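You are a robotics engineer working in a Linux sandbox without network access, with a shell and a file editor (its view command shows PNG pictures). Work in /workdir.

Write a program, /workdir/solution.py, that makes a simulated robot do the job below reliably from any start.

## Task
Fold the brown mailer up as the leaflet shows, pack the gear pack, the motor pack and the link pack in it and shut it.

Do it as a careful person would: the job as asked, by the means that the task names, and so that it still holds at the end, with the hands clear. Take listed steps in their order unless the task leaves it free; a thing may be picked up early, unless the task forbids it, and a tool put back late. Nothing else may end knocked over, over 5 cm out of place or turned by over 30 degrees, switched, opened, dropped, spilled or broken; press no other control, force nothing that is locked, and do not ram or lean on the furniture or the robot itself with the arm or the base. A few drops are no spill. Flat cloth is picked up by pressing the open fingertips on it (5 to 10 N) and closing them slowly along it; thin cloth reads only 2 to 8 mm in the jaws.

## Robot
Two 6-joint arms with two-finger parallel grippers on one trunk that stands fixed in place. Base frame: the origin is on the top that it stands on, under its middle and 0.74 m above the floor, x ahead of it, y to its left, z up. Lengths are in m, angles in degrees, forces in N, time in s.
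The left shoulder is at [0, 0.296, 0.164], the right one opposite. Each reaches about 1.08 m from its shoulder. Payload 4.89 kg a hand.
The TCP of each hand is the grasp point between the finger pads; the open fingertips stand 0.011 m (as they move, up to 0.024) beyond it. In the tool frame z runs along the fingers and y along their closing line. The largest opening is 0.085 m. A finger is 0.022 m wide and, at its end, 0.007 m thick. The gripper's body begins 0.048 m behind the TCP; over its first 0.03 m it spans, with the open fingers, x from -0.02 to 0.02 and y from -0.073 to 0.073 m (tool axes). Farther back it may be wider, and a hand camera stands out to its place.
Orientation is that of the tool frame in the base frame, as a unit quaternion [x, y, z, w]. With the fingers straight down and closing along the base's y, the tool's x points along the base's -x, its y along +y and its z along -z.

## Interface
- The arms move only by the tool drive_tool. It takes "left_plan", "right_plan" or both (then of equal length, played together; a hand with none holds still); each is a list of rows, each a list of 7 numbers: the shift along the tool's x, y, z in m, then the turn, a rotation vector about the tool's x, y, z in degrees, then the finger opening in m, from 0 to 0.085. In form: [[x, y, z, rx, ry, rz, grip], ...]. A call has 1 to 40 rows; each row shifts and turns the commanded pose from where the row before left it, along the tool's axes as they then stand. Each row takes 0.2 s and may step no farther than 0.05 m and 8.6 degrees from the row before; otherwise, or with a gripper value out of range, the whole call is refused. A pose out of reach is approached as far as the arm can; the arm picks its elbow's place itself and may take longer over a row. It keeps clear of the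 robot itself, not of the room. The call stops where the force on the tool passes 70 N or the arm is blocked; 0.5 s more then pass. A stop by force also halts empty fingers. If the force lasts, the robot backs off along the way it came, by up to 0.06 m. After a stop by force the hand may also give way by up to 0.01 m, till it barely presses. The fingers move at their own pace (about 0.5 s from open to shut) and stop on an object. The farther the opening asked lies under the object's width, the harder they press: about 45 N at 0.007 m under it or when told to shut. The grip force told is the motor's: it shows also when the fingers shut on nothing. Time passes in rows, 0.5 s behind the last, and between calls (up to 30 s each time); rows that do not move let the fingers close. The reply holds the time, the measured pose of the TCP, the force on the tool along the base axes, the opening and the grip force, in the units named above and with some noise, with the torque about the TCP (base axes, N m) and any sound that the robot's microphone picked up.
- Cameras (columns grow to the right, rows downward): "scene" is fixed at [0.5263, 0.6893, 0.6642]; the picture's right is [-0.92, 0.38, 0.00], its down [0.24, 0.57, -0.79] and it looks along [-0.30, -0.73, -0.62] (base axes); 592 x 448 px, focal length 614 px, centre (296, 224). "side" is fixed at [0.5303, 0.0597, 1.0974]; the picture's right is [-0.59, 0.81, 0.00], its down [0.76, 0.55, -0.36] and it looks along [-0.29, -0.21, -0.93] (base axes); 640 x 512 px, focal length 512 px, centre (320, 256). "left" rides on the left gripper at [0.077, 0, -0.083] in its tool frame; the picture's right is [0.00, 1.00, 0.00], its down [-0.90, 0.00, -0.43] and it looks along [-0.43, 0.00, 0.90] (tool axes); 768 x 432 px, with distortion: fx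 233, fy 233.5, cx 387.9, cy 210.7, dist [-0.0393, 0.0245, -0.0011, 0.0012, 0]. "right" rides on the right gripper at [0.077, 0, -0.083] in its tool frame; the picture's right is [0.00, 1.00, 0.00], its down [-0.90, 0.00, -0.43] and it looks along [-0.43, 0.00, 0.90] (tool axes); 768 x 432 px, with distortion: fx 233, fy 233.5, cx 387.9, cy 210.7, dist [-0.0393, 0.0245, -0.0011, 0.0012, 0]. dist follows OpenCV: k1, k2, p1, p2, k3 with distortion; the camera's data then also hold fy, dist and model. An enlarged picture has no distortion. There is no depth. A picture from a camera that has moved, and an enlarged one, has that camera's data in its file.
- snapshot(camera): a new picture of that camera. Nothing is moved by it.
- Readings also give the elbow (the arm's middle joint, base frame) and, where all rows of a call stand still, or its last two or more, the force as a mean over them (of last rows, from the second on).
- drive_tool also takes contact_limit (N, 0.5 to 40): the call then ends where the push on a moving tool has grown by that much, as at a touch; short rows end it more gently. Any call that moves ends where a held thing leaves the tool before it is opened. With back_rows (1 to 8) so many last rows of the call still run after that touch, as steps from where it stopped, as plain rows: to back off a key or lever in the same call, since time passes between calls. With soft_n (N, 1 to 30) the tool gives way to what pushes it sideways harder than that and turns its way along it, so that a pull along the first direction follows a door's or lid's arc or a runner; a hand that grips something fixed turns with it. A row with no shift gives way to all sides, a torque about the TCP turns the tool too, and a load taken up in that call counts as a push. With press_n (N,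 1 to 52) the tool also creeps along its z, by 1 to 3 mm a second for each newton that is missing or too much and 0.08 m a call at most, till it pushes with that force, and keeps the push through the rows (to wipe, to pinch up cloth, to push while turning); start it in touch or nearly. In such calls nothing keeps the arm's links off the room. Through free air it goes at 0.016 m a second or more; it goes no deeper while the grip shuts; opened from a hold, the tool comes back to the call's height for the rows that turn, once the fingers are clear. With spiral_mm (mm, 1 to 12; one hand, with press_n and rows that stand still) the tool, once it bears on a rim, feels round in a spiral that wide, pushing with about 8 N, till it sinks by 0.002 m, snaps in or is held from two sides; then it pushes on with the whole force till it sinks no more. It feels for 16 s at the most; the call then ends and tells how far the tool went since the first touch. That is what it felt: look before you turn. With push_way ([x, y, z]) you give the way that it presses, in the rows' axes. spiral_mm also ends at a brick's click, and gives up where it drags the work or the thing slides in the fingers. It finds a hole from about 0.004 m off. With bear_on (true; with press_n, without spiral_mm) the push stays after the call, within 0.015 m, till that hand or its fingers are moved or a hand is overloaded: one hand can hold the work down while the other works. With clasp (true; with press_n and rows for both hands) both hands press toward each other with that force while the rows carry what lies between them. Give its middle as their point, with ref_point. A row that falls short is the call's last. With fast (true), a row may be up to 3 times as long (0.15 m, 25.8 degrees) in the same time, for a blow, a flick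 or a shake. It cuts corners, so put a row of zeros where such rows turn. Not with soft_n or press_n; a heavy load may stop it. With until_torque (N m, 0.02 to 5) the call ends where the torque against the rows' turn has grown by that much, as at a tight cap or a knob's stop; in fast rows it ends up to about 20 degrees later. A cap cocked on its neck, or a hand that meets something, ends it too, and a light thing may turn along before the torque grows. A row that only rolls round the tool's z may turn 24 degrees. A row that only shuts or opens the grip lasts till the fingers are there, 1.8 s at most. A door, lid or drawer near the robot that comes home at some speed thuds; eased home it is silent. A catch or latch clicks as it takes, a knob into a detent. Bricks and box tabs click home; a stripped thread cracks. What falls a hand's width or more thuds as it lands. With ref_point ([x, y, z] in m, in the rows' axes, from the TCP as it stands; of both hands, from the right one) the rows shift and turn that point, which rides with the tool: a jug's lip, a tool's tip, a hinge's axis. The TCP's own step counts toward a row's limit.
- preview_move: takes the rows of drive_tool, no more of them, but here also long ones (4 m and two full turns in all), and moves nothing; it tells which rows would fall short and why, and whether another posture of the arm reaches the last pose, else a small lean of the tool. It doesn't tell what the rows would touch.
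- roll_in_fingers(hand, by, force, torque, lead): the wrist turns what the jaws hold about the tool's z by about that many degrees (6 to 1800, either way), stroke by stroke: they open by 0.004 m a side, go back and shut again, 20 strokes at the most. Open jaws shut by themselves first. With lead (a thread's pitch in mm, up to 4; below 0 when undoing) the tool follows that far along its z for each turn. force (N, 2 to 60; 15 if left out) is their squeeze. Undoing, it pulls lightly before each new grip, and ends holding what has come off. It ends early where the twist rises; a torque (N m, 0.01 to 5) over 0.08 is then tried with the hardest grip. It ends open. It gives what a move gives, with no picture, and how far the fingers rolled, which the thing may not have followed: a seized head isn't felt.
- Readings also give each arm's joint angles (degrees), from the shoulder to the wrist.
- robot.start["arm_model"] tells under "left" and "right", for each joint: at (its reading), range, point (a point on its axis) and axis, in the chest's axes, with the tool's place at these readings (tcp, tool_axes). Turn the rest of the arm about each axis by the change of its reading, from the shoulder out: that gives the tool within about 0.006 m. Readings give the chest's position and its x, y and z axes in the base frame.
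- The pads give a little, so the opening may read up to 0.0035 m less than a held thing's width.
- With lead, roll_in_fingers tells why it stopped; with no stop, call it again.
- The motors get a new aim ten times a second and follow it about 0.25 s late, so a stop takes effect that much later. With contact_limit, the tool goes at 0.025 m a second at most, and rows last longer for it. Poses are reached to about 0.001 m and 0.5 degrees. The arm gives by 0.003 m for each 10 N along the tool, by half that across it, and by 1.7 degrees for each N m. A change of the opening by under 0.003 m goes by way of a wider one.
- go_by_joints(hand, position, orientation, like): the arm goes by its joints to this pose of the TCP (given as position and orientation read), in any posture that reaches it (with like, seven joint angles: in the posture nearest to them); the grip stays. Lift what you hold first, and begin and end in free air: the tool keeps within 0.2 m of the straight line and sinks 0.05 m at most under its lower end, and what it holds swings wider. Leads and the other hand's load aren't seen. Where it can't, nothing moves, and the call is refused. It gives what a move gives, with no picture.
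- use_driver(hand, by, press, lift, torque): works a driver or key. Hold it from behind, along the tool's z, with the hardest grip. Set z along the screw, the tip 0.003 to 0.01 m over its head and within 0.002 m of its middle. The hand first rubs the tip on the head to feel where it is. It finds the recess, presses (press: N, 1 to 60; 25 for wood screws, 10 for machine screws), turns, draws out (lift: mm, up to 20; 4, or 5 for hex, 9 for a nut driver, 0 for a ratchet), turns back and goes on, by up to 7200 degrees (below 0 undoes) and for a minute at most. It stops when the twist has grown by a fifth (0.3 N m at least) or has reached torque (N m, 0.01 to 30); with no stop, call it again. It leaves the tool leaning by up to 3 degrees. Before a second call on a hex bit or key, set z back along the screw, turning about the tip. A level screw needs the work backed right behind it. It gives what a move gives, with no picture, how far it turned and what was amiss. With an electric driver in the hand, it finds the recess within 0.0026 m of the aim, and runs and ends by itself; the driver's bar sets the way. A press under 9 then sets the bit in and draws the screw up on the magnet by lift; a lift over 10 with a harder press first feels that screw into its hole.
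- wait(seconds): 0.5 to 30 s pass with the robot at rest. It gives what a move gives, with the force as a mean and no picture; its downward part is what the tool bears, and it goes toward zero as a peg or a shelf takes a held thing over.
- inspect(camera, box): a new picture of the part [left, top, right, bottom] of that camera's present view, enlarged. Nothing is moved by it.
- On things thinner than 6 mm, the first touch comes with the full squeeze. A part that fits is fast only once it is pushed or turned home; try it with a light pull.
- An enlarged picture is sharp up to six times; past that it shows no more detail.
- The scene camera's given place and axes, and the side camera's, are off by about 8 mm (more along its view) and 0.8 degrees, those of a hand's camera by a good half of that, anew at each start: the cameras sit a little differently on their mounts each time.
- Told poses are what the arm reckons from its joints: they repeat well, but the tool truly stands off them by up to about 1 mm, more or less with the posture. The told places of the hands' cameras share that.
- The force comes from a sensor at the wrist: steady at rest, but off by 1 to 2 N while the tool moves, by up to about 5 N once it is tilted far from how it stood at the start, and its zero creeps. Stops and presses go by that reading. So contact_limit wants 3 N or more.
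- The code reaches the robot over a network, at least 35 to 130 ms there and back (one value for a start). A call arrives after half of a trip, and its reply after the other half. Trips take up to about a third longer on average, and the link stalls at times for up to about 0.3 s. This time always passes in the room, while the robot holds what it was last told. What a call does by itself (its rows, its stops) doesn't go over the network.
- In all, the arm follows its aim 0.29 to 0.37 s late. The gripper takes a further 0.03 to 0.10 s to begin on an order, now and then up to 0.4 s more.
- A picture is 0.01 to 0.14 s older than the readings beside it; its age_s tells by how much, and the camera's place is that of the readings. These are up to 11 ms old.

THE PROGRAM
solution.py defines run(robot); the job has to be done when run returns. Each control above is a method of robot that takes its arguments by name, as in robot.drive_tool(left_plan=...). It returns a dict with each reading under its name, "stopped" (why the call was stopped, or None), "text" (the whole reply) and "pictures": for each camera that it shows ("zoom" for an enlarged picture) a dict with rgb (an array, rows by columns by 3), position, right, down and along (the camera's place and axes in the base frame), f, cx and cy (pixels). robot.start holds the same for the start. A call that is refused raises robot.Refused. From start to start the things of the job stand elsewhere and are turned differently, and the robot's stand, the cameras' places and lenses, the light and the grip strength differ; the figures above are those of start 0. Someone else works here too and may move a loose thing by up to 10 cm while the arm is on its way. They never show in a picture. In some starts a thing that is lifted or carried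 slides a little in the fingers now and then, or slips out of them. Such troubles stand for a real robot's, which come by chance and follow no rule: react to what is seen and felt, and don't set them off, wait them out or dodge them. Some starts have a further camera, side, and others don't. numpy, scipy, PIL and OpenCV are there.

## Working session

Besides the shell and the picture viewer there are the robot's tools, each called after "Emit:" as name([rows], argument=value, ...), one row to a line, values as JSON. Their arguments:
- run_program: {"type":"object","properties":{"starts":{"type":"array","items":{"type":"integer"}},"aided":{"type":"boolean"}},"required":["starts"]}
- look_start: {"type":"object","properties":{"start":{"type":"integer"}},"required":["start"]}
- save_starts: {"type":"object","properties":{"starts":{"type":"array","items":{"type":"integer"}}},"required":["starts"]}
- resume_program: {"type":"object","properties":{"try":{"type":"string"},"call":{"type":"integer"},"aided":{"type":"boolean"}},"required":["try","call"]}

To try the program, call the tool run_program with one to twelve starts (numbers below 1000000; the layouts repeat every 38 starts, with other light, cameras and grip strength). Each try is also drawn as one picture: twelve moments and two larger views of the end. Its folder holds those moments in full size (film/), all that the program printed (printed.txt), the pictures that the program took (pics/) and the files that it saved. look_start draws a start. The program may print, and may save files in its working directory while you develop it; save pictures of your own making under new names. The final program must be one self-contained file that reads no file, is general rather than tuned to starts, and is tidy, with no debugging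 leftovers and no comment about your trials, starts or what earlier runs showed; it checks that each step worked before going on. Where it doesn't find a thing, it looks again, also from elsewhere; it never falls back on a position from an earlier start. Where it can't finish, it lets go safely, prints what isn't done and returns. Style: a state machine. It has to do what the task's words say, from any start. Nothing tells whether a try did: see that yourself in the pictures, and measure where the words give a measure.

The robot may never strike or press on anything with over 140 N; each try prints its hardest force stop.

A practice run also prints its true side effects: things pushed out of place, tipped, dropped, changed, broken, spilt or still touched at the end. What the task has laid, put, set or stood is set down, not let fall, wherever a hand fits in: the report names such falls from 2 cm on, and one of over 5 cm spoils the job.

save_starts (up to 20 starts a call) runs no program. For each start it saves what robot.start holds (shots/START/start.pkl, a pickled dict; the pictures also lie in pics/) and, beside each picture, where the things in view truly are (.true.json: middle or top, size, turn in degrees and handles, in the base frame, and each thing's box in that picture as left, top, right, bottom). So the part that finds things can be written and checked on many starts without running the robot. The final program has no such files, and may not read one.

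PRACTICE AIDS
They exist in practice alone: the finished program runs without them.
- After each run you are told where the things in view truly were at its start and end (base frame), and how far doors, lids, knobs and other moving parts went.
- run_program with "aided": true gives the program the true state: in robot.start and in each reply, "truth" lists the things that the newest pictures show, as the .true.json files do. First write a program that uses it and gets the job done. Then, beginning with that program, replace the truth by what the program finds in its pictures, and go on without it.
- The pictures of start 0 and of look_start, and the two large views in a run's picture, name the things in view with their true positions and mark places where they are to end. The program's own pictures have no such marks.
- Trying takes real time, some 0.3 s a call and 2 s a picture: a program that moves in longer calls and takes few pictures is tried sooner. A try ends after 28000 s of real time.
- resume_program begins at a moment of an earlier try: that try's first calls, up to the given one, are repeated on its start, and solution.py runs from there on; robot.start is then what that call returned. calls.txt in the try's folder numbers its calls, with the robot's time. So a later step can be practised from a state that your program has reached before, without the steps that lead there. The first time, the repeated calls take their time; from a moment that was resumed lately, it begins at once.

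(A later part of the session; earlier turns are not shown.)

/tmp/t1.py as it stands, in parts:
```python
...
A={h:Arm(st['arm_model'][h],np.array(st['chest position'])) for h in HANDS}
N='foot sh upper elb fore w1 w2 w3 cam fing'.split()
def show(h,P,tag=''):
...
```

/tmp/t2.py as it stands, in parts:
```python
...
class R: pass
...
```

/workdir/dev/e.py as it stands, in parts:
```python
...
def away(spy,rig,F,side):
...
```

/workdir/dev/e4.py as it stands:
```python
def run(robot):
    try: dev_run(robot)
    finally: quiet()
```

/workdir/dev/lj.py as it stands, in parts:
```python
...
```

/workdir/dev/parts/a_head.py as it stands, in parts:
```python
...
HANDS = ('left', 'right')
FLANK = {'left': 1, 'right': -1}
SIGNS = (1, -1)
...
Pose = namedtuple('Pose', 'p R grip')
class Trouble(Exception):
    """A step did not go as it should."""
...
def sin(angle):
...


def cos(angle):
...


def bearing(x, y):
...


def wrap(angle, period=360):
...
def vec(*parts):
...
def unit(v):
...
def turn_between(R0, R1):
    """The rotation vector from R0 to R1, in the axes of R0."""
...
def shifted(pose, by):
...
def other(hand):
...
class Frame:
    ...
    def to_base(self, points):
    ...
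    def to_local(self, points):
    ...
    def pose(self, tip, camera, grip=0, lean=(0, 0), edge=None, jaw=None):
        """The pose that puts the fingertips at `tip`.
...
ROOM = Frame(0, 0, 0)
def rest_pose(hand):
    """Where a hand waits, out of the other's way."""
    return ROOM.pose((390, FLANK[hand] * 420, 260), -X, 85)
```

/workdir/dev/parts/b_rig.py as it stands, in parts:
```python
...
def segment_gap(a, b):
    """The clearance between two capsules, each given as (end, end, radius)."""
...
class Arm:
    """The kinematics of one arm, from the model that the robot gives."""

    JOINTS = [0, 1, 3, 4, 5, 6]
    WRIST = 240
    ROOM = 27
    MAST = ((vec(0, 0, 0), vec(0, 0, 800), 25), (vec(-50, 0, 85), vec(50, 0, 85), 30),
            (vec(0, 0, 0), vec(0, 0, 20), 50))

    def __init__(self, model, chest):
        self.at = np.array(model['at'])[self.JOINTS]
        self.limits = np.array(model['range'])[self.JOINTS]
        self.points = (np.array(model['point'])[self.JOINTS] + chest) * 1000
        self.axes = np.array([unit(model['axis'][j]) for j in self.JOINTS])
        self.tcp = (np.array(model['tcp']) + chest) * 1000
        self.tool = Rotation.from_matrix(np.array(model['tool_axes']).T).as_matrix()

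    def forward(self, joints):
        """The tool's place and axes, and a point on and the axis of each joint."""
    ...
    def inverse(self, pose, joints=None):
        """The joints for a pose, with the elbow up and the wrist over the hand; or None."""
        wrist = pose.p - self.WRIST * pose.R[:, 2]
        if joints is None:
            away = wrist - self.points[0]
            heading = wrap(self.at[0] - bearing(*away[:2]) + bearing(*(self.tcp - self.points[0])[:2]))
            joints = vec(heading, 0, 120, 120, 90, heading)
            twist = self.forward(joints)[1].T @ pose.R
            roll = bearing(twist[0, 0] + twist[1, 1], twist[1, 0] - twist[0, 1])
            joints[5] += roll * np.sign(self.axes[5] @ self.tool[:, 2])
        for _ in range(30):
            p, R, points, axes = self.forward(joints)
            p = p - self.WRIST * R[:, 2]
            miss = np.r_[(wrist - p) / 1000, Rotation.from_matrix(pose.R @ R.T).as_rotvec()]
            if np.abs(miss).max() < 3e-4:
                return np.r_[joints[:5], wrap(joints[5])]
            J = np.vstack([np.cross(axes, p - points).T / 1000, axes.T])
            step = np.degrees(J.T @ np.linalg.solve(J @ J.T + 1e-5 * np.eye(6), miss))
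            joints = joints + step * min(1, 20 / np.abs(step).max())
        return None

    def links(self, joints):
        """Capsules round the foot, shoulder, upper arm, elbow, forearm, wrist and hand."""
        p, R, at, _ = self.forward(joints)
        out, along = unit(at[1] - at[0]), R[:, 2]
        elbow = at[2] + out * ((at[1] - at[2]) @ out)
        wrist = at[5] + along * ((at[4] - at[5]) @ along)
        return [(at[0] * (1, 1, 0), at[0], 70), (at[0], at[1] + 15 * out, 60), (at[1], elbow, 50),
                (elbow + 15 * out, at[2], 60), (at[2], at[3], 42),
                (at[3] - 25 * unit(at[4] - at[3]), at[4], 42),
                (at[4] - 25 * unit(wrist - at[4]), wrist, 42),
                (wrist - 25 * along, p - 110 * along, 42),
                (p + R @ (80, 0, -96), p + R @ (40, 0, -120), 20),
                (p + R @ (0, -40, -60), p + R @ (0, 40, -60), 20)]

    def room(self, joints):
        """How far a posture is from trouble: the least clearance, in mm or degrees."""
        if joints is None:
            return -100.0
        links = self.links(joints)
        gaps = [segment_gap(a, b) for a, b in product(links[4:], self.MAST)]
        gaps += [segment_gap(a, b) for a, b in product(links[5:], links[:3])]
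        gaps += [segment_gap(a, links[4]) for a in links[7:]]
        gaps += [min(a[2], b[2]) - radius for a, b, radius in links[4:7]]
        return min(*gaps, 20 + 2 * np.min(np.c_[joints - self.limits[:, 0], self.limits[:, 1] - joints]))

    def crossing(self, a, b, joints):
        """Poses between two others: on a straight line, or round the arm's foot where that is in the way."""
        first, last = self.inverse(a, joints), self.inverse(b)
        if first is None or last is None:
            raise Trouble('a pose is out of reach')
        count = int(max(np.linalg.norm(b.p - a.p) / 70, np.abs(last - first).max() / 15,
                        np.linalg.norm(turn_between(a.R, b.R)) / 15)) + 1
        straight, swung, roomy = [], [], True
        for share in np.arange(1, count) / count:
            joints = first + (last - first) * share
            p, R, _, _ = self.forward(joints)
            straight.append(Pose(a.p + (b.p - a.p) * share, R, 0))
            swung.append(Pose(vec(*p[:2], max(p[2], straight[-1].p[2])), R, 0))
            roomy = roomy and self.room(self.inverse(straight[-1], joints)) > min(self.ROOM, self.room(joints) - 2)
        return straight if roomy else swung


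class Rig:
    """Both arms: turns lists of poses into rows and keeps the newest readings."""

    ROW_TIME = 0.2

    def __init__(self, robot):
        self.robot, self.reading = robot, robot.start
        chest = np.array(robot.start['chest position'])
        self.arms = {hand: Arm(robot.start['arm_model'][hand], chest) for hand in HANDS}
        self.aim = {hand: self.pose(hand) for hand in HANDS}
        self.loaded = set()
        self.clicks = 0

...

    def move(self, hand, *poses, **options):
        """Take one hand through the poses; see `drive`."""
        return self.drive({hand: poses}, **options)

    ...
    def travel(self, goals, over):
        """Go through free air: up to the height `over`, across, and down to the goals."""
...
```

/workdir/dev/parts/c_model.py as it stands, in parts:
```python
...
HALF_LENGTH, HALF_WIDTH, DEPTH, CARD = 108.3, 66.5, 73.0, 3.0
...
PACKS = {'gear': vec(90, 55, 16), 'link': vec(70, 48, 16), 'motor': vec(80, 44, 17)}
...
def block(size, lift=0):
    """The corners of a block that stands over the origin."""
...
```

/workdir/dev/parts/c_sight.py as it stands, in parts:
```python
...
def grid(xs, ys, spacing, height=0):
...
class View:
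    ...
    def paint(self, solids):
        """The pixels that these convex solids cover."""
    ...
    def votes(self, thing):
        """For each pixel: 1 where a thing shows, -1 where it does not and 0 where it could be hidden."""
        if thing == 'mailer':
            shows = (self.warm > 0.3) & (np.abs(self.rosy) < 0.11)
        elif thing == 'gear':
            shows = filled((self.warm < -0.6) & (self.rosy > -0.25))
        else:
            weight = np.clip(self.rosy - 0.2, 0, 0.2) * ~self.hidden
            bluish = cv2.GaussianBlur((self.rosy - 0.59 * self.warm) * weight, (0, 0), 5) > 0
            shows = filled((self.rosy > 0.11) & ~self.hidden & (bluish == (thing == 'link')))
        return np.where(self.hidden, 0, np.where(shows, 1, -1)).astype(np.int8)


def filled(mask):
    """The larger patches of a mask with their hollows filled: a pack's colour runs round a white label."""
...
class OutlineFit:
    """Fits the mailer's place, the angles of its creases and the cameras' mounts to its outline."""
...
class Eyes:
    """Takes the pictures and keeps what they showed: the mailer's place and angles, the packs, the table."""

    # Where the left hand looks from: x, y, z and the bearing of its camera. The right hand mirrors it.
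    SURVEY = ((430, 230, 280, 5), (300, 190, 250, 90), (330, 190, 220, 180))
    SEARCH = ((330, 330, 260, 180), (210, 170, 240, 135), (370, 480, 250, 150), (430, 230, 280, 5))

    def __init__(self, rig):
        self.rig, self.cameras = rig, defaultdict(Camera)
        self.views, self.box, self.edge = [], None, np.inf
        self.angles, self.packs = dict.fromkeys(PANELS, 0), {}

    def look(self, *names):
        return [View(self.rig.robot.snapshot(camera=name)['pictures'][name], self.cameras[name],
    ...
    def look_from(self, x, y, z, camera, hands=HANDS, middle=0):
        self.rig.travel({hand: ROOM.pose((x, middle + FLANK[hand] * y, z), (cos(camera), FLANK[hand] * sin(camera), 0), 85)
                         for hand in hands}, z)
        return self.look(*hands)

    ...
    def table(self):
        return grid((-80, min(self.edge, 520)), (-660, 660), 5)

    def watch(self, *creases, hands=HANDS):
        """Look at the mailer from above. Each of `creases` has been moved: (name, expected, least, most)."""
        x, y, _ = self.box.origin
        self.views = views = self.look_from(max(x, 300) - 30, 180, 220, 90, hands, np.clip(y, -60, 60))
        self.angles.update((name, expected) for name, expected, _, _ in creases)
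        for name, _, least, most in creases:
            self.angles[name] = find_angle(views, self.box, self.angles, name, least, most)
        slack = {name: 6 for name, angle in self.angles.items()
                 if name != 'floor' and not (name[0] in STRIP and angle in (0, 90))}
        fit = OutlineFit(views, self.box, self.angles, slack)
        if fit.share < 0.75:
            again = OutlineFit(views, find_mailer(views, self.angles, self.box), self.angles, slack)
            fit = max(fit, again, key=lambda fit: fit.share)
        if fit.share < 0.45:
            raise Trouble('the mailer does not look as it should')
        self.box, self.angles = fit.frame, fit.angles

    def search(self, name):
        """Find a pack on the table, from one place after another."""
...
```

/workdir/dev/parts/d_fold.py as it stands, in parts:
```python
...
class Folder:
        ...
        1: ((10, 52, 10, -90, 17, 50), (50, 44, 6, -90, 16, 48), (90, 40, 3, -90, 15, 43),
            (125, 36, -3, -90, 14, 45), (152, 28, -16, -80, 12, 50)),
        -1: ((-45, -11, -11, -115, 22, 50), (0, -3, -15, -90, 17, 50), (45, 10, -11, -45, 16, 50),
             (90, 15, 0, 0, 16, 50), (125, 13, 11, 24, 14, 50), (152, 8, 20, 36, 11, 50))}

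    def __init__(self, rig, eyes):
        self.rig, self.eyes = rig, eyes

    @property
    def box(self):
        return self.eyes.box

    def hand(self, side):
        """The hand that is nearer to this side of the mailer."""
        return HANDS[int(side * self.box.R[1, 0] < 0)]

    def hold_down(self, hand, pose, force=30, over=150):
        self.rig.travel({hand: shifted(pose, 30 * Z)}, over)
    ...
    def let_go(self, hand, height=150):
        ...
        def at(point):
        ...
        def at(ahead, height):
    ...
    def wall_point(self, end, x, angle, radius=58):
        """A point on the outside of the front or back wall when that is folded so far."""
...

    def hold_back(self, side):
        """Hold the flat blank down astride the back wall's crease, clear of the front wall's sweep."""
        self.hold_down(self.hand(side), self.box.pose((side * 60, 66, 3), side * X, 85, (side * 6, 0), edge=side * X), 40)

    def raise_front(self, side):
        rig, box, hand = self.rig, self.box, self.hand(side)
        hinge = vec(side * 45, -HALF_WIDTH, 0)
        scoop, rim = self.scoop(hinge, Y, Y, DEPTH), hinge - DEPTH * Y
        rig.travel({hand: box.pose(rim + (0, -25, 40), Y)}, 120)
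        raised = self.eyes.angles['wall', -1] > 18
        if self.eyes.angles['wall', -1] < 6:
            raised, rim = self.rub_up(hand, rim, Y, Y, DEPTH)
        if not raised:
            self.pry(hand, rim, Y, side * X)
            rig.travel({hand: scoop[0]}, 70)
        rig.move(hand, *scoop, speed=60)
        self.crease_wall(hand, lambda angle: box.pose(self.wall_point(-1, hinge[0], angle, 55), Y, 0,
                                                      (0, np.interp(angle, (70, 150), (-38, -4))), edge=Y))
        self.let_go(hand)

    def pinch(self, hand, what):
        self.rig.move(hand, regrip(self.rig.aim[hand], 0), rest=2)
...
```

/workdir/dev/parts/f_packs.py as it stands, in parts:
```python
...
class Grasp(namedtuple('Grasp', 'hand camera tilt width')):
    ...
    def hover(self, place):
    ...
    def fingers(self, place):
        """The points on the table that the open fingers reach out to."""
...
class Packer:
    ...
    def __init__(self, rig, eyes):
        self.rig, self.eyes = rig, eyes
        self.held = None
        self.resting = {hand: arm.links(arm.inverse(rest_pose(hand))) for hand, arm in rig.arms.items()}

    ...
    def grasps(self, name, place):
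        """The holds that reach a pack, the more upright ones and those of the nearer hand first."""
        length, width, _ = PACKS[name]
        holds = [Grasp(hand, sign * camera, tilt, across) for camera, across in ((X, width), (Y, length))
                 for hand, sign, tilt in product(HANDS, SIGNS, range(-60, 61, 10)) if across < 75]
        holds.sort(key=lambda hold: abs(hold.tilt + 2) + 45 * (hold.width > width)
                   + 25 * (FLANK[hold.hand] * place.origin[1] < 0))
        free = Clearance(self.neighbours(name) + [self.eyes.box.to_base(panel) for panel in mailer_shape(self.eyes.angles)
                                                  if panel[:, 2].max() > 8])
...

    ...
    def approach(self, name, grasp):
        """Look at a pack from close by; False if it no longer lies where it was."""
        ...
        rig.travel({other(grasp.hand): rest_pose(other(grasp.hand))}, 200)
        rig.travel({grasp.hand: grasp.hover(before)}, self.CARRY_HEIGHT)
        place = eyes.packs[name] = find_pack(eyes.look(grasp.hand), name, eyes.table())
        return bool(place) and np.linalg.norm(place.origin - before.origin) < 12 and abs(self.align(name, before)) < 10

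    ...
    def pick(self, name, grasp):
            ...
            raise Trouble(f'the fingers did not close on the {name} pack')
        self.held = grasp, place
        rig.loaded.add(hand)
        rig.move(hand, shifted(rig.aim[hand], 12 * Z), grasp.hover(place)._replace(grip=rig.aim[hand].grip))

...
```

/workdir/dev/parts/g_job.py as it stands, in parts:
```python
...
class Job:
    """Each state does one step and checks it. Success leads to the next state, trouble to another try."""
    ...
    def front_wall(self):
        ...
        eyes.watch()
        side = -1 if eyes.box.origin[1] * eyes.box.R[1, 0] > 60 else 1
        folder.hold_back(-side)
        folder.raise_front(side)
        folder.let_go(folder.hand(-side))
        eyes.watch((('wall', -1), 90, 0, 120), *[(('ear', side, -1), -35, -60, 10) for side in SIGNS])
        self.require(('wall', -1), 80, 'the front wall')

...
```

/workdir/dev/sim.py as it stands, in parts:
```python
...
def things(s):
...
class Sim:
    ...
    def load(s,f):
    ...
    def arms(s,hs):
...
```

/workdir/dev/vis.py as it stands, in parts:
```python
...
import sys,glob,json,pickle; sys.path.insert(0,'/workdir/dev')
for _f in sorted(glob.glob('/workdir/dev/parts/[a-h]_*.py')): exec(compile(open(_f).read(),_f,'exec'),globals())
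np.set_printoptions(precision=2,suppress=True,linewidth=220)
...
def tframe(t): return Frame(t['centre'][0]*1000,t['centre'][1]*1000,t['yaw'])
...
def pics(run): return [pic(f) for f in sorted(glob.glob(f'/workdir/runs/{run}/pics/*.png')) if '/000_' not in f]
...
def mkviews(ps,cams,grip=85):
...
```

```bash
cd /workdir && cat > /tmp/t5.py <<'E'
exec(open('/tmp/t2.py').read().split("if __name__")[0])
O=pickle.load(open('runs/026_start6/prev.pkl','rb'))
def gaps(h,q):
    L=A[h].links(q); g={(N[i],N[j]):segment_gap(L[i],L[j]) for i in range(5,10) for j in (0,1,2,4) if i-j>2}
    g.update({(N[i],'m%d'%j):segment_gap(L[i],M) for i in range(2,10) for j,M in enumerate(Arm.MAST)}); g['lim',]=20+2*np.min(np.c_[q-A[h].limits[:,0],A[h].limits[:,1]-q]); return g
ok={}
for h,way,r in O:
    m=re.search(r'\(row (\d+): ([^;]*); short by ([\d.]+)',r['text']); bad=int(m.group(1)) if m else 99; q=None
    for k,P in enumerate(way):
        q=A[h].inverse(Pose(*P),q)
        if q is None: break
        g=gaps(h,q)
        if k<bad:
            for n,v in g.items(): ok.setdefault(n,[]).append(v)
        elif k==bad: print(h[0],f'{k}/{len(way)-1}',m.group(2)[-12:],m.group(3),q.round().astype(int),[(round(v),'-'.join(n)) for n,v in sorted(g.items(),key=lambda i:i[1])[:3]])
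print({'-'.join(n):np.sort(v)[:3].round().astype(int).tolist() for n,v in ok.items() if min(v)<70})
E
python3 /tmp/t5.py
```

```text
r 5/10 robot's body 0.033 [ -46  -41  140   78   85 -138] [(30, 'elb-m0'), (47, 'fing-sh'), (53, 'upper-m0')]
r 9/10 robot's body 0.019 [ -17  -38  153   96   87 -172] [(25, 'lim'), (40, 'w3-sh'), (46, 'fing-sh')]
r 19/20 robot's body 0.01 [-15 -30 151  92  93 174] [(22, 'lim'), (42, 'w3-sh'), (43, 'fing-sh')]
r 8/8 robot's body 0.009 [ -26  -26  160  126   83 -140] [(21, 'w2-upper'), (28, 'lim'), (32, 'w2-sh')]
r 13/15 robot's body 0.03 [-42 -24 145  86  70  26] [(45, 'fing-sh'), (57, 'fing-upper'), (57, 'lim')]
r 20/20 robot's body 0.018 [ 54   9 147  96 100 174] [(22, 'lim'), (57, 'fing-foot'), (69, 'w3-m1')]
r 10/12 he shoulder) 0.012 [  35   -3  126   94   88 -177] [(16, 'lim'), (78, 'w3-fore'), (150, 'fing-m1')]
r 9/9 robot's body 0.018 [ -23  -31  161  122   84 -147] [(16, 'w2-upper'), (26, 'lim'), (26, 'w1-foot')]
r 8/11 he shoulder) 0.006 [ -49   -9  128   89   88 -177] [(16, 'lim'), (78, 'w3-fore'), (164, 'cam-fore')]
r 11/11 robot's body 0.03 [-50   0 151 108 119 -27] [(45, 'lim'), (47, 'cam-foot'), (55, 'cam-fore')]
r 5/10 robot's body 0.018 [ -40  -40  140   79   84 -137] [(53, 'fing-sh'), (53, 'elb-m0'), (64, 'fing-upper')]
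r 6/6 robot's body 0.015 [  -6  -21  160  139   90 -110] [(16, 'w2-upper'), (24, 'w2-sh'), (27, 'lim')]
r 12/19 robot's body 0.01 [-18 -25 136  73  95 115] [(62, 'fing-sh'), (72, 'fing-upper'), (77, 'lim')]
r 13/19 robot's body 0.013 [-11 -29 138  77  95 128] [(57, 'fing-sh'), (67, 'fing-upper'), (73, 'lim')]
r 19/19 robot's body 0.044 [-50   8 149 102 120 160] [(50, 'lim'), (53, 'fing-foot'), (64, 'w3-fore')]
r 13/18 robot's body 0.021 [-29 -38 142  83 105 119] [(40, 'fing-sh'), (55, 'fing-upper'), (63, 'lim')]
r 19/19 robot's body 0.015 [  2 -21 160 139  90 165] [(16, 'w2-upper'), (24, 'w2-sh'), (27, 'lim')]
r 6/6 robot's body 0.005 [ 38 -14 159 143 110 -84] [(22, 'w2-upper'), (29, 'lim'), (29, 'w2-sh')]
r 9/19 robot's body 0.003 [-36 -47 140  82  92  65] [(54, 'fing-sh'), (64, 'elb-m0'), (67, 'fing-upper')]
r 16/17 robot's body 0.02 [ 44 -21 154 107 121 133] [(40, 'lim'), (48, 'fing-foot'), (55, 'fing-sh')]
l 7/10 robot's body 0.025 [ -43  -22  142   72   72 -164] [(27, 'fing-sh'), (39, 'fing-upper'), (42, 'lim')]
l 6/10 robot's body 0.016 [  -5  -24  138   72   81 -156] [(50, 'fing-sh'), (59, 'lim'), (61, 'fing-upper')]
l 16/16 robot's body 0.003 [ 43 -18 159 141  90 123] [(23, 'w2-upper'), (30, 'lim'), (31, 'w2-sh')]
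l 16/16 robot's body 0.01 [-42 -21 160 132 109 111] [(17, 'w2-upper'), (26, 'w2-sh'), (27, 'lim')]
l 10/10 robot's body 0.018 [-36 -13 156 109 113 -30] [(15, 'cam-foot'), (18, 'cam-sh'), (35, 'lim')]
l 18/20 he shoulder) 0.012 [ 45 -28 143  86  92 177] [(16, 'lim'), (69, 'fing-sh'), (78, 'w3-fore')]
l 20/20 robot's body 0.048 [-155  -13  154  102   99  170] [(31, 'lim'), (49, 'fing-foot'), (52, 'w3-sh')]
l 12/12 robot's body 0.009 [ 67   6 160 181 116  58] [(19, 'w2-sh'), (19, 'w2-upper'), (28, 'lim')]
l 18/18 robot's body 0.031 [-14 -14 158 113 117 143] [(33, 'lim'), (39, 'w2-upper'), (41, 'fing-foot')]
l 9/18 robot's body 0.012 [-37 -46 140  78  98  68] [(45, 'fing-sh'), (62, 'fing-upper'), (63, 'elb-m0')]
l 9/9 robot's body 0.026 [ 93   0 151 108 118 -27] [(46, 'lim'), (47, 'cam-foot'), (55, 'cam-sh')]
l 8/13 robot's body 0.02 [ -94  -18  135   69   83 -154] [(60, 'fing-sh'), (62, 'lim'), (71, 'fing-upper')]
l 11/11 robot's body 0.034 [-58   9 150 108 128 -27] [(36, 'cam-fore'), (48, 'lim'), (50, 'fing-foot')]
l 18/20 he shoulder) 0.025 [-30   1 138  79  95 177] [(16, 'lim'), (77, 'w3-fore'), (83, 'fing-sh')]
l 18/20 he shoulder) 0.012 [-140    3  135   79   96  177] [(17, 'lim'), (77, 'w3-fore'), (99, 'fing-sh')]
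l 10/10 robot's body 0.037 [ 48  14 159 201 102  22] [(24, 'w2-sh'), (27, 'w2-upper'), (29, 'lim')]
l 5/10 robot's body 0.008 [ -45  -46  142   85   81 -122] [(21, 'elb-m0'), (45, 'upper-m0'), (48, 'fing-sh')]
l 18/18 robot's body 0.035 [ 58  -1 154 114 125 144] [(40, 'lim'), (47, 'fing-foot'), (60, 'w2-upper')]
l 11/19 robot's body 0.007 [-46 -39 139  81  98  88] [(36, 'elb-m0'), (54, 'fing-sh'), (58, 'upper-m0')]
l 15/19 robot's body 0.012 [-150  -11  136   70  108  154] [(56, 'fing-sh'), (60, 'lim'), (69, 'fing-upper')]
l 10/19 robot's body 0.01 [-32 -31 136  74  96  84] [(61, 'fing-sh'), (74, 'fing-upper'), (76, 'lim')]
l 14/19 robot's body 0.013 [-111  -29  139   78  104  132] [(50, 'fing-sh'), (62, 'fing-upper'), (69, 'lim')]
l 16/17 robot's body 0.004 [  3 -31 154 101 111 138] [(40, 'lim'), (40, 'fing-sh'), (56, 'w3-sh')]
l 20/20 robot's body 0.02 [ 16  10 145  96 102 173] [(24, 'lim'), (66, 'fing-foot'), (76, 'w3-fore')]
l 7/8 robot's body 0.025 [ 54   2 145  89 109 -11] [(43, 'cam-sh'), (53, 'cam-foot'), (57, 'lim')]
l 8/19 robot's body 0.01 [-32 -38 137  69  99  53] [(52, 'fing-sh'), (65, 'fing-foot'), (71, 'cam-sh')]
l 13/14 robot's body 0.014 [-96   4 144  92 119 -18] [(60, 'lim'), (62, 'cam-fore'), (66, 'w3-fore')]
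l 15/15 robot's body 0.015 [-120  -11  155  112  115  -34] [(32, 'cam-foot'), (38, 'lim'), (39, 'cam-sh')]
l 15/20 robot's body 0.023 [-128  -20  136   73   99  143] [(59, 'fing-sh'), (69, 'fing-upper'), (75, 'lim')]
l 18/20 he shoulder) 0.011 [ 45  -3 130  87  92 177] [(15, 'lim'), (78, 'w3-fore'), (108, 'fing-m1')]
l 10/18 robot's body 0.017 [-47 -44 141  79 101  77] [(16, 'elb-m0'), (39, 'upper-m0'), (41, 'fing-sh')]
l 16/16 robot's body 0.01 [-43 -21 160 132 109 112] [(18, 'w2-upper'), (27, 'w2-sh'), (27, 'lim')]
{'w1-foot': [39, 39, 41], 'w1-sh': [49, 49, 51], 'w1-upper': [47, 48, 49], 'w2-sh': [26, 26, 29], 'w2-upper': [23, 25, 25], 'w3-foot': [59, 74, 77], 'w3-sh': [44, 53, 59], 'w3-upper': [59, 68, 69], 'w3-fore': [38, 41, 42], 'cam-foot': [37, 39, 41], 'cam-sh': [19, 22, 22], 'cam-upper': [33, 37, 37], 'cam-fore': [21, 21, 21], 'fing-foot': [55, 60, 60], 'fing-sh': [39, 42, 45], 'fing-upper': [53, 57, 59], 'upper-m0': [23, 28, 38], 'elb-m0': [8, 11, 15], 'w1-m0': [20, 20, 34], 'w2-m0': [5, 6, 16], 'w2-m1': [30, 50, 50], 'w3-m0': [-12, -5, -2], 'w3-m1': [29, 38, 44], 'cam-m0': [55, 55, 59], 'cam-m1': [34, 34, 38], 'cam-m2': [60, 67, 74], 'fing-m0': [59, 59, 62], 'fing-m1': [36, 39, 41], 'fing-m2': [55, 58, 62], 'lim': [15, 16, 16]}
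```

```bash
cd /workdir && python3 - <<'E'
f='dev/parts/b_rig.py'; s=open(f).read()
s=s.replace("""                (p + R @ (0, -40, -60), p + R @ (0, 40, -60), 20)]
""","""                *[(p + R @ (0, finger * 55, -50), p + R @ (0, finger * 45, 5), 14) for finger in SIGNS]]
""").replace("forearm, wrist and hand.","forearm, wrist, camera and fingers.")
open(f,'w').write(s)
E
sed -i "s/cam fing'/cam fing fing2'/" /tmp/t1.py; sed -i 's/range(5,10)/range(5,11)/; s/range(2,10)/range(2,11)/' /tmp/t5.py /tmp/t1.py; sed -i "s/print(h\[0\],f'{k}.*/print(m.group(2)[-5:],m.group(3),[(round(v),'-'.join(n)) for n,v in sorted(g.items(),key=lambda i:i[1])[:2]],end=' | ')/" /tmp/t5.py; python3 /tmp/t5.py | tr -d "'(),[]"
```

```text
 body 0.033 12 fing-sh 23 fing-upper |  body 0.019 25 lim 40 w3-sh |  body 0.01 22 lim 34 fing-foot |  body 0.009 21 w2-upper 28 lim |  body 0.03 33 fing2-sh 46 fing2-upper |  body 0.018 7 fing-foot 22 lim | lder 0.012 16 lim 78 w3-fore |  body 0.018 16 w2-upper 26 lim | lder 0.006 16 lim 78 w3-fore |  body 0.03 15 fing-foot 45 lim |  body 0.018 18 fing-sh 29 fing-upper |  body 0.015 16 w2-upper 24 w2-sh |  body 0.01 12 fing2-sh 22 fing2-upper |  body 0.013 14 fing2-sh 24 fing2-upper |  body 0.044 3 fing2-foot 46 fing-foot |  body 0.021 11 fing2-sh 33 fing2-upper |  body 0.015 16 w2-upper 24 w2-sh |  body 0.005 22 w2-upper 29 lim |  body 0.003 19 fing2-sh 35 fing2-upper |  body 0.02 16 fing2-foot 40 lim |  body 0.025 -4 fing2-sh 11 fing2-upper |  body 0.016 7 fing2-sh 17 fing2-upper |  body 0.003 23 w2-upper 30 lim |  body 0.01 17 w2-upper 26 w2-sh |  body 0.018 15 cam-foot 16 fing2-foot | lder 0.012 16 lim 56 fing-sh |  body 0.048 14 fing2-foot 31 lim |  body 0.009 19 w2-sh 19 w2-upper |  body 0.031 5 fing-foot 33 lim |  body 0.012 3 fing-sh 30 fing-upper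 |  body 0.026 16 fing2-foot 46 lim |  body 0.02 10 fing2-sh 21 fing2-upper |  body 0.034 4 fing2-foot 36 cam-fore | lder 0.025 16 lim 44 fing2-foot | lder 0.012 17 lim 58 fing2-foot |  body 0.037 24 w2-sh 27 w2-upper |  body 0.008 21 elb-m0 23 fing2-sh |  body 0.035 6 fing-foot 40 lim |  body 0.007 15 fing-sh 33 fing-upper |  body 0.012 10 fing-sh 29 fing-upper |  body 0.01 10 fing-sh 26 fing-upper |  body 0.013 12 fing-sh 28 fing-upper |  body 0.004 31 fing-foot 37 fing-sh |  body 0.02 15 fing2-foot 24 lim |  body 0.025 12 fing-foot 32 fing2-foot |  body 0.01 -2 fing-sh 15 fing-foot |  body 0.014 22 fing2-foot 59 fing-foot |  body 0.015 22 fing2-foot 32 cam-foot |  body 0.023 13 fing-sh 23 fing-upper | lder 0.011 15 lim 78 w3-fore |  body 0.017 1 fing-sh 16 elb-m0 |  body 0.01 18 w2-upper 27 w2-sh | {w1-foot: 39 39 41 w1-sh: 49 49 51 w1-upper: 47 48 49 w2-sh: 26 26 29 w2-upper: 23 25 25 w3-foot: 59 74 77 w3-sh: 44 53 59 w3-upper: 59 68 69 w3-fore: 38 41 42 cam-foot: 37 39 41 cam-sh: 19 22 22 cam-upper: 33 37 37 cam-fore: 21 21 21 fing-foot: 16 24 26 fing-sh: 9 16 19 fing-upper: 31 36 38 fing2-foot: 22 27 29 fing2-sh: 13 19 20 fing2-upper: 33 33 34 upper-m0: 23 28 38 elb-m0: 8 11 15 w1-m0: 20 20 34 w2-m0: 5 6 16 w2-m1: 30 50 50 w3-m0: -12 -5 -2 w3-m1: 29 38 44 cam-m0: 55 55 59 cam-m1: 34 34 38 cam-m2: 60 67 74 fing-m0: 53 53 53 fing-m1: 29 33 42 fing-m2: 40 43 51 fing2-m0: 61 67 75 fing2-m1: 31 32 37 fing2-m2: 37 48 69 lim: 15 16 16}
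```

```bash
cd /workdir && cat > /tmp/t6.py <<'E'
exec(open('/tmp/t2.py').read().split("if __name__")[0])
im=np.full((600,900,3),255,np.uint8)
def dot(w,r,c,n):
    k=np.random.permutation(len(w))[:n]
    for a,b in zip(w[k],r[k]): cv2.circle(im,(int(450+a*250),int(450-b*600)),1,c,-1)
for run in sorted(glob.glob('runs/02[45]_*')):
    s=int(run.split('start')[1]); ps=pics(run[5:])[:6]; cams={}; V=mkviews(ps,cams); th=things(s)
    fit=OutlineFit(V,tframe(th['brown mailer']),{},{},list(cams.values()))
    for v in V:
        M={n:v.paint([tframe(th[n+' pack']).to_base(block(PACKS[n]-(6,6,0))[1::2])])>0 for n in PACKS}
        rest=~v.hidden&~(cv2.dilate(sum(M.values()).astype(np.uint8),np.ones((25,25)))>0)&(v.paint([block((500,500,0))+(200,y,0) for y in(-350,0,350)])>0)
        k=rest&((v.warm<-.2)|(v.rosy>.08)); dot(v.warm[k],v.rosy[k],(120,120,120),60)
        for n,c in zip(PACKS,((255,0,0),(255,0,255),(0,0,200))): k=M[n]&~v.hidden; dot(v.warm[k],v.rosy[k],c,80)
for w in np.arange(-1.5,1.6,.5): cv2.line(im,(int(450+w*250),0),(int(450+w*250),600),(0,160,0))
for r in np.arange(-.2,.8,.1): cv2.line(im,(0,int(450-r*600)),(900,int(450-r*600)),(0,160,0))
cv2.imwrite('/tmp/a.png',im)
E
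python3 /tmp/t6.py
```

```text
(no output)
```

View /tmp/a.png

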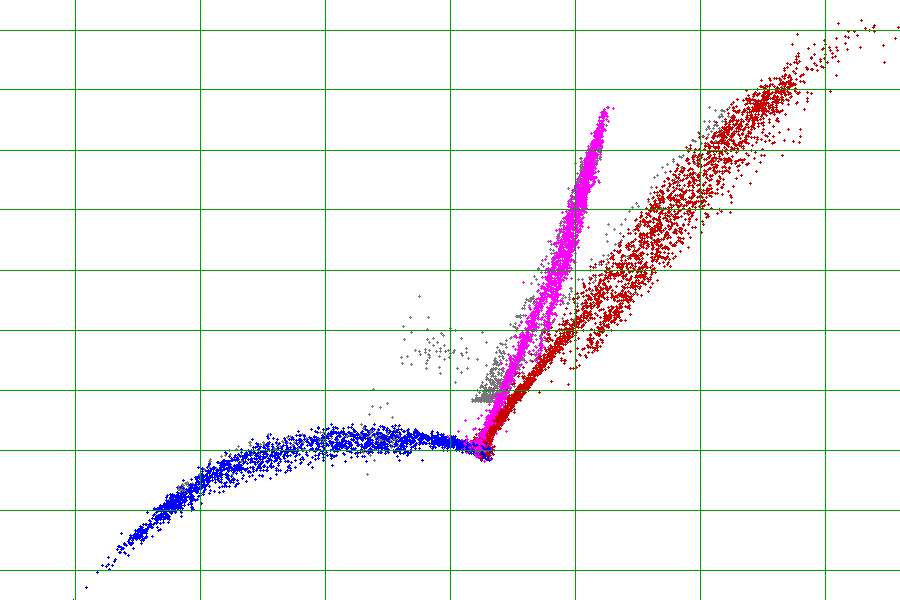

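```bash
cd /workdir && cat > dev/ed.py <<'E'
def sub(f,*pairs):
    f='/workdir/dev/parts/'+f+'.py' if '/' not in f else f; s=open(f).read()
    for a,b in zip(pairs[::2],pairs[1::2]):
        assert s.count(a)==1,(s.count(a),a); s=s.replace(a,b)
    open(f,'w').write(s)
def between(f,a,b,new):
    f='/workdir/dev/parts/'+f+'.py'; s=open(f).read(); assert s.count(a)==1,(s.count(a),a); i=s.index(a); j=s.index(b,i+len(a)) if b else len(s)
    open(f,'w').write(s[:i]+new+s[j:])
E
cd dev && python3 - <<'E'
from ed import *
sub('b_rig',"finger * 45, 5), 14)","finger * 45, 5), 17)","at[0], 70)","at[0], 74)",
"""        gaps += [min(a[2], b[2]) - radius for a, b, radius in links[4:7]]
""","""        gaps += [min(a[2], b[2]) - radius for a, b, radius in links[4:7]]
        gaps += [min(a @ self.BACK, b @ self.BACK) + 60 - radius for a, b, radius in links[4:]]
        gaps += [min(links[3][0][0], links[3][1][0]) + self.ELBOW_ROOM + self.ROOM]
""",
"""    ROOM = 27
""","""    ROOM = 27
    # Behind the robot are a wall and what leans on it: the elbow keeps off the one, the rest ahead of a slope.
    ELBOW_ROOM = 195
    BACK = unit((1, 0, 0.78))
""")
between('b_rig',"    def crossing(","class Rig",'''    def crossing(self, a, b, joints):
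        """Poses between two others: on a straight line, or round the arm's foot where that is in the way."""
        first, last = self.inverse(a, joints), self.inverse(b)
        if first is None or last is None:
            raise Trouble('a pose is out of reach')
        count = int(max(np.linalg.norm(b.p - a.p) / 70, np.abs(last - first).max() / 15,
                        np.linalg.norm(turn_between(a.R, b.R)) / 15)) + 1
        shares = np.arange(1, count) / count
        postures = [first + (last - first) * share for share in shares]
        enough = min(self.ROOM + 8, self.room(first) - 1, self.room(last) - 1)

        def bent(share, joints, bulge):
            (p, R, _, _), line = self.forward(joints), a.p + (b.p - a.p) * share
            if bulge is None:
                return Pose(line, R, 0)
            p += bulge * sin(180 * share) ** 0.6 * unit((p - self.points[0]) * (1, 1, 0))
            return Pose(vec(*p[:2], max(p[2], line[2])), R, 0)

        tried = []
        for bulge in (None, 0, 40, 90):
            way = [bent(share, joints, bulge) for share, joints in zip(shares, postures)]
            room = min(map(self.room, map(self.inverse, way, postures)), default=enough)
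            if room >= enough:
                return way
            tried.append((room, way))
        return max(tried, key=lambda entry: entry[0])[1]


''')
sub('b_rig',"""    def move(self, hand, *poses""","""    def room(self, hand, *poses):
        arm = self.arms[hand]
        return min(arm.room(arm.inverse(pose)) for pose in poses)

    def move(self, hand, *poses""")
sub('a_head',"(390, FLANK[hand] * 420, 260)","(540, FLANK[hand] * 450, 320)")
sub('c_sight',"filled((self.warm < -0.6) & (self.rosy > -0.25))","filled((self.warm < -0.3) & (self.rosy > -0.03 - 0.12 * self.warm ** 2) & (self.rosy < 0.11))")
E
cd .. && cat > /tmp/t7.py <<'E'
exec(open('/tmp/t2.py').read().split("if __name__")[0])
r=R(); r.start=pickle.load(open(f'/workdir/shots/0/start.pkl','rb')); J=Job(r); rig,F=J.rig,J.folder
for s in range(38):
    B=J.eyes.box=tframe(things(s)['brown mailer']); out=[]
    for side in SIGNS:
        for dx in(-35,0,35):
            hold=B.pose((dx-side*60,66,3),-side*X,85,(-side*6,0),edge=-side*X); x=dx+side*45
            work=[B.pose((x,-146,0),Y),B.pose((x,-10,15),Y),B.pose((x,-10,130),Y),B.pose((x,-150,6),side*X,45,(0,-42))]
            out.append(f"{rig.room(F.hand(-side),hold,shifted(hold,137*Z)):4.0f}/{rig.room(F.hand(side),*work):3.0f}")
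    x,y,_=B.origin
    print(s,B.origin[:2].round(),round(B.yaw),*out,' watch',[round(rig.room(h,ROOM.pose((max(x,300)-30,np.clip(y,-60,60)+FLANK[h]*180,220),FLANK[h]*Y,85))) for h in HANDS])
for x,y,z,c in Eyes.SURVEY+Eyes.SEARCH: print([round(rig.room(h,ROOM.pose((x,FLANK[h]*y,z),(cos(c),FLANK[h]*sin(c),0),85))) for h in HANDS],end='')
E
python3 /tmp/t7.py
```

```text
0 [ 245. -135.] 128    5/ 68   -5/ 68   -4/ 68   54/ 54   30/ 56    5/ 58  watch [78, 8]
1 [306. -48.] 79   46/ 75   56/ 75   66/ 76   77/ 67   77/ 74   71/ 74  watch [77, 19]
2 [ 269. -121.] 62 -170/ 76 -167/ 76 -162/ 77   77/ 25   77/ 51   77/ 61  watch [78, 8]
3 [230. -68.] 83 -168/ 73 -165/ 74 -158/ 74   26/ 51   23/ 60   35/ 69  watch [78, 8]
4 [347. -74.] 79   47/ 75   56/ 75   66/ 76   77/ 70   77/ 75   77/ 74  watch [78, 56]
5 [356.   2.] 101   69/ 73   76/ 74   77/ 74   78/ 77   76/ 76   66/ 76  watch [78, 78]
6 [340. -75.] 85   45/ 74   54/ 74   63/ 75   77/ 70   77/ 76   77/ 75  watch [78, 49]
7 [306. 119.] 74 -112/ 71  -96/ 66  -76/ 62   44/ 71   39/ 71   29/ 70  watch [14, 78]
8 [300.  -8.] 98   55/ 73   64/ 74   72/ 74   78/ 76   70/ 76   60/ 75  watch [45, 35]
9 [301. -32.] 122   58/ 70   61/ 70   65/ 71   78/ 78   78/ 78   57/ 78  watch [62, 22]
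10 [306. -12.] 106   57/ 72   64/ 73   71/ 73   78/ 77   74/ 77   63/ 76  watch [53, 38]
11 [ 274. -119.] 101  -18/ 71    4/ 71   32/ 72   73/ 53   72/ 59   58/ 65  watch [78, 8]
12 [272.   7.] 92 -155/ 74  -36/ 74 -137/ 73   58/ 75   61/ 75   51/ 74  watch [36, 45]
13 [275. -32.] 109   48/ 71   54/ 72  -29/ 72   71/ 75   50/ 77   38/ 77  watch [62, 21]
14 [ 279. -125.] 98  -21/ 71    2/ 72   31/ 72   78/ 52   77/ 58   65/ 64  watch [78, 8]
15 [279.  87.] 116   77/ 71   77/ 61 -113/ 51   57/ 77   46/ 76   23/ 76  watch [8, 78]
16 [140.   7.] -86   49/-150   59/-148   58/-146 -135/-35  -34/-61 -154/-58  watch [36, 45]
17 [267. -70.] 104   21/ 71   43/ 72  -32/ 72   73/ 63   53/ 69   34/ 76  watch [78, 8]
18 [ 287. -113.] 110   19/ 70   29/ 70   43/ 71   78/ 60   74/ 64   70/ 69  watch [78, 8]
19 [294.   0.] 101   57/ 73   65/ 73  -22/ 74   76/ 76   68/ 76   57/ 75  watch [40, 40]
20 [273. -86.] 77 -168/ 74 -164/ 75  -40/ 75   71/ 53   72/ 62   77/ 71  watch [78, 8]
21 [262. -62.] 63 -165/ 76 -159/ 77 -150/ 77   69/ 54   77/ 64   72/ 72  watch [78, 8]
22 [266.  51.] 103  -26/ 73  -28/ 69 -126/ 59   58/ 76   51/ 75   39/ 75  watch [11, 75]
23 [318. -10.] 109   61/ 72   67/ 72   73/ 73   78/ 77   76/ 77   65/ 77  watch [61, 50]
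24 [301. -43.] 84   46/ 74   56/ 75  -26/ 75   77/ 69   77/ 75   69/ 74  watch [70, 16]
25 [343. -21.] 108   63/ 72   68/ 72   75/ 73   78/ 77   78/ 77   71/ 77  watch [78, 67]
26 [299.  46.] 81  -29/ 76  -26/ 76  -23/ 72   62/ 73   54/ 73   46/ 72  watch [14, 71]
27 [251. -93.] 69 -169/ 75 -166/ 76  -49/ 76   55/ 39   63/ 55   77/ 65  watch [78, 8]
28 [317. -52.] 95   48/ 73   55/ 73   63/ 74   78/ 73   77/ 76   74/ 76  watch [78, 28]
29 [262.   0.] 113   55/ 71   61/ 72 -145/ 70   52/ 77   35/ 77   30/ 76  watch [40, 40]
30 [266. -66.] 121   43/ 69   47/ 70   51/ 70   57/ 70   41/ 74   37/ 78  watch [78, 8]
31 [282. -94.] 74 -168/ 75 -164/ 75 -158/ 76   77/ 52   77/ 61   77/ 70  watch [78, 8]
32 [310.  23.] 84   65/ 75  -20/ 76 -124/ 76   70/ 74   61/ 74   53/ 73  watch [35, 63]
33 [188.  -2.] 123 -163/ 45 -159/ 24 -153/ 17    7/ 74  -17/-124  -25/-116  watch [42, 39]
34 [260.  -1.] 99  -31/ 73  -36/ 73 -143/ 72   43/ 76   44/ 75   53/ 75  watch [41, 40]
35 [307. -95.] 83   18/ 74   44/ 74   53/ 75   77/ 59   77/ 67   77/ 75  watch [78, 15]
36 [246. -18.] 71 -160/ 76 -152/ 76 -142/ 77   52/ 64   63/ 72   56/ 72  watch [52, 29]
37 [269. -55.] 112   42/ 70   48/ 71   54/ 71   71/ 69   54/ 75   31/ 77  watch [77, 10]
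[37, 37][56, 56][78, 78][46, 46][4, 4][78, 78][37, 37]
```

```bash
cd /workdir/dev && python3 - <<'E'
from ed import *
sub('b_rig',"""            away = wrist - self.points[0]
            heading = wrap(self.at[0] - bearing(*away[:2]) + bearing(*(self.tcp - self.points[0])[:2]))
""","""            swing = bearing(*(wrist - self.points[0])[:2]) - bearing(*(self.tcp - self.points[0])[:2])
            heading = wrap(self.at[0] + swing * self.axes[0, 2] - 10)
""")
sub('c_sight',"""        self.rig.travel({hand: ROOM.pose((x, middle + FLANK[hand] * y, z), (cos(camera), FLANK[hand] * sin(camera), 0), 85)
                         for hand in hands}, z)
""","""        \"\"\"Take pictures from either side of a middle line; where that lies aside, only the farther hand follows it.\"\"\"
        self.rig.travel({hand: ROOM.pose((x, flank * (y + min(flank * middle, 0)), z), (cos(camera), flank * sin(camera), 0), 85)
                         for hand, flank in FLANK.items() if hand in hands}, z)
""","max(x, 300) - 30, 180, 220","max(x, 315) - 30, 180, 220","(210, 170, 240, 135)","(220, 130, 240, 135)")
E
cd ..; sed -i 's/^    print(s,B.origin.*/    print(s,*out,end=" || " if s%2==0 else "\\n")/' /tmp/t7.py; python3 /tmp/t7.py
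```

```text
0    5/ 68   -5/ 68   -5/ 68   54/ 54   30/ 56    5/ 58 || 1   46/ 75   56/ 75   66/ 76   77/ 67   77/ 74   71/ 74
2  -18/ 76   25/ 76   47/ 77   77/ 25   77/ 51   77/ 61 || 3    0/ 73   41/ 74   49/ 74   26/ 51   23/ 60   35/ 69
4   47/ 75   56/ 75   66/ 76   77/ 70   77/ 75   77/ 74 || 5   69/ 73   76/ 74   77/ 74   78/ 77   76/ 76   66/ 76
6   45/ 74   54/ 74   63/ 75   77/ 70   77/ 76   77/ 75 || 7   78/ 71   78/ 66   78/ 62   44/ 71   39/ 71   30/ 70
8   55/ 73   64/ 74   72/ 74   78/ 76   70/ 76   60/ 75 || 9   58/ 70   61/ 70   65/ 71   78/ 78   78/ 78   57/ 78
10   57/ 72   64/ 73   71/ 73   78/ 77   74/ 77   63/ 76 || 11  -17/ 71    4/ 71   32/ 72   73/ 53   72/ 59   58/ 65
12   55/ 74   64/ 74   58/ 73   58/ 75   61/ 75   51/ 74 || 13   48/ 71   54/ 72   61/ 72   71/ 75   50/ 77   38/ 77
14  -21/ 71    2/ 72   31/ 72   78/ 52   77/ 58   65/ 64 || 15   77/ 71   77/ 61   77/ 51   57/ 77   46/ 76   23/ 76
16   49/-53   59/-61   58/-30   58/-35   67/-61   57/-58 || 17   21/ 71   43/ 72   50/ 72   73/ 63   53/ 69   34/ 76
18   19/ 70   29/ 70   43/ 71   78/ 60   74/ 64   70/ 69 || 19   57/ 73   65/ 73   73/ 74   76/ 76   68/ 76   57/ 75
20    4/ 74   42/ 75   52/ 75   71/ 53   72/ 62   77/ 71 || 21   41/ 76   52/ 77   53/ 77   69/ 54   77/ 64   72/ 72
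22   66/ 73   69/ 69   58/ 59   58/ 76   51/ 75   39/ 75 || 23   61/ 72   67/ 72   73/ 73   78/ 77   76/ 77   65/ 77
24   46/ 74   56/ 75   66/ 75   77/ 69   77/ 75   69/ 74 || 25   63/ 72   68/ 72   75/ 73   78/ 77   78/ 77   71/ 77
26   70/ 76   76/ 76   78/ 72   62/ 73   54/ 73   46/ 72 || 27   -3/ 75   38/ 76   50/ 76   55/ 39   63/ 55   77/ 65
28   47/ 73   55/ 73   63/ 74   78/ 73   77/ 76   74/ 76 || 29   55/ 71   61/ 72   68/ 70   52/ 77   35/ 77   30/ 76
30   43/ 69   46/ 70   51/ 70   57/ 70   41/ 74   37/ 78 || 31    3/ 75   42/ 75   52/ 76   77/ 52   77/ 61   77/ 70
32   65/ 75   75/ 76   78/ 76   70/ 74   61/ 74   53/ 73 || 33   47/ 45   52/ 24   49/ 17    7/ 74  -17/ 77  -25/ 60
34   51/ 73   60/ 73   57/ 72   43/ 76   44/ 75   53/ 75 || 35   18/ 74   44/ 74   53/ 75   77/ 59   77/ 67   77/ 75
36   38/ 76   27/ 76   31/ 77   52/ 64   63/ 72   56/ 72 || 37   42/ 70   48/ 71   54/ 71   71/ 69   54/ 75   31/ 77
[37, 37][56, 56][78, 78][46, 46][42, 42][78, 78][37, 37]
```

```bash
cd /workdir/dev && python3 - <<'E'
from ed import *
between('d_fold',"    def hold_back(","        scoop, rim = self.scoop",'''    def back_hold(self, side, x):
        """The hold on the flat blank astride the back wall's crease, while the other hand works at `x`."""
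        return self.box.pose((x + side * 105, 66, 3), side * X, 85, (side * 6, 0), edge=side * X)

    def front_place(self):
        """The side whose hand raises the front wall, and where along the wall, so that both arms have room."""
        def room(place):
            side, x = place
            hold = self.back_hold(-side, x)
            work = [self.box.pose((x, y, z), Y) for y, z in ((-146, 0), (-10, 15), (-10, 130))]
            return min(45, self.rig.room(self.hand(-side), hold, shifted(hold, 135 * Z)),
                       self.rig.room(self.hand(side), *work))

        return max(((side, side * x) for x in (45, 75, 27) for side in SIGNS), key=room)

    def raise_front(self):
        side, x = self.front_place()
        rig, box, hand = self.rig, self.box, self.hand(side)
        self.hold_down(other(hand), self.back_hold(-side, x), 40)
        hinge = vec(x, -HALF_WIDTH, 0)
''')
sub('d_fold',"""(0, np.interp(angle, (70, 150), (-38, -4))), edge=Y))
        self.let_go(hand)
""","""(0, np.interp(angle, (70, 150), (-38, -4))), edge=Y))
        self.let_go(hand)
        self.let_go(other(hand))
""","self.wall_point(-1, hinge[0], angle, 55)","self.wall_point(-1, x, angle, 55)")
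sub('g_job',"""        side = -1 if eyes.box.origin[1] * eyes.box.R[1, 0] > 60 else 1
        folder.hold_back(-side)
        folder.raise_front(side)
        folder.let_go(folder.hand(-side))
""","""        folder.raise_front()
""")
sub('f_packs',"""        self.held = None
        self.resting""","""        self.held, self.failed = None, set()
        self.resting""",
"""                   + 25 * (FLANK[hold.hand] * place.origin[1] < 0))
""","""                   + 25 * (FLANK[hold.hand] * place.origin[1] < 0) + 200 * (hold.key(name) in self.failed))
""",
"""        rig.travel({grasp.hand: grasp.hover(before)}, self.CARRY_HEIGHT)
""","""        self.failed.add(grasp.key(name))
        rig.travel({grasp.hand: grasp.hover(before)}, self.CARRY_HEIGHT)
""",
"""        self.held = grasp, place
""","""        self.held = grasp, place
        self.failed.clear()
""",
"""    @property
    def fits_in""","""    def key(self, name):
        return name, self.hand, self.tilt, *self.camera

    @property
    def fits_in""")
sub('c_sight',"""        return grid((-80, min(self.edge, 520)), (-660, 660), 5)
""","""        \"\"\"The cells of the table outside the mailer.\"\"\"
        cells = grid((-80, min(self.edge, 520)), (-660, 660), 5)
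        return cells[np.any(np.abs(self.box.to_local(cells)[:, :2]) > (HALF_LENGTH, HALF_WIDTH), axis=1)]
""")
E
cd ..; dev/build dev/e4.py; grep -v "^        pk" /tmp/scan/25.txt | sed -n 6,26p | cut -c1-150
cat > dev/scan <<'E'
#!/bin/bash
# dev/scan until-state starts...
u=$1; shift; mkdir -p /tmp/scan; cd /workdir
printf '%s\n' "$@" | xargs -P2 -I{} sh -c "OMP_NUM_THREADS=1 timeout 500 python3 dev/lj.py {} - $u > /tmp/scan/{}.txt 2>&1"
E
cat > dev/scanrep <<'E'
#!/usr/bin/env python3
import sys,re,collections
for s in sys.argv[1:] or range(38):
    t=open(f'/tmp/scan/{s}.txt').read(); w={}
    for l in re.findall('WARN (.*)',t):
        for k,v in eval(l).items():
            if 'table' not in k and not('cam-sh' in k and v>15): w[k]=min(w.get(k,999),v)
    print(s,re.findall('== (.*)',t)[-1],dict(collections.Counter(x[:90] for x in re.findall(r'(?:Trouble with |\w*Error)(.*)',t))) or '',w or '',end=' | ')
print()
E
chmod +x dev/scan dev/scanrep; nohup dev/scan RIGHT_WING $(seq 0 37) >/dev/null 2>&1 &
```

```text
1677 solution.py
10 8s approach R(-394.0,78.6,260.0) F(0,-0,0) w85   | 
11 12s approach L(299.9,-96.5,107.7) F(0,-0,-0) w85   | 
13 13s pick L(299.9,-94.7,34.6) F(-0,-0,-0) w64   | 
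14 14s pick L(299.9,-94.7,6.1) F(-0,-0,-0) w64   | 
15 15s pick L(299.9,-94.7,1.9) F(0,0,-0) w43   | 
16 17s pick L(299.9,-94.7,96.8) F(0,-0,-0) w43   | motor(341,294,103,34,0)
17 26s put L(376.9,-177.9,113.3) F(-0,0,-0) w43   | motor(396,392,120,-24,0)
18 27s put L(382.8,-184.3,96.8) F(-0,0,-0) w43   | motor(401,400,103,0,0)
19 28s set_down L(382.8,-184.3,27.8) F(0,0,-0) w43   | motor(401,400,34,0,0)
20 31s set_down L(382.8,-184.3,2.4) F(-0,0,0) w43 TOUCH  | motor(401,400,8,0,0)
21 32s set_down L(382.8,-184.3,5.6) F(0,0,0) w58   | 
22 33s put L(382.8,-184.3,99.7) F(0,0,0) w58   | 
24 38s look_from L(180.4,-27.4,220.0) F(0,-0,0) w85 R(-162.0,83.9,220.0) F(-0,-0,0) w85   | 
   SEE (343,-21,108.0) q=0.97 err(-0.2,-0.2,-0.0)
27 39s hold_down R(-49.3,65.8,34.2) F(0,-0,-0) w85   | 
28 40s hold_down R(-49.3,65.8,6.2) F(0,-0,-0) w85   | 
29 42s hold_down R(-49.5,65.8,3.5) F(2,0,37) w86   | 
30 44s raise_front L(44.9,-164.7,40.0) F(0,-0,-0) w0   | 
31 45s rub_up L(44.9,-157.7,5.0) F(0,-0,-0) w0   | 
32 46s rub_up L(44.9,-157.7,-2.0) F(0,0,-0) w0   | 
33 48s rub_up L(44.9,-155.2,-2.0) F(0,-0,0) w0 TOUCH  | 
```

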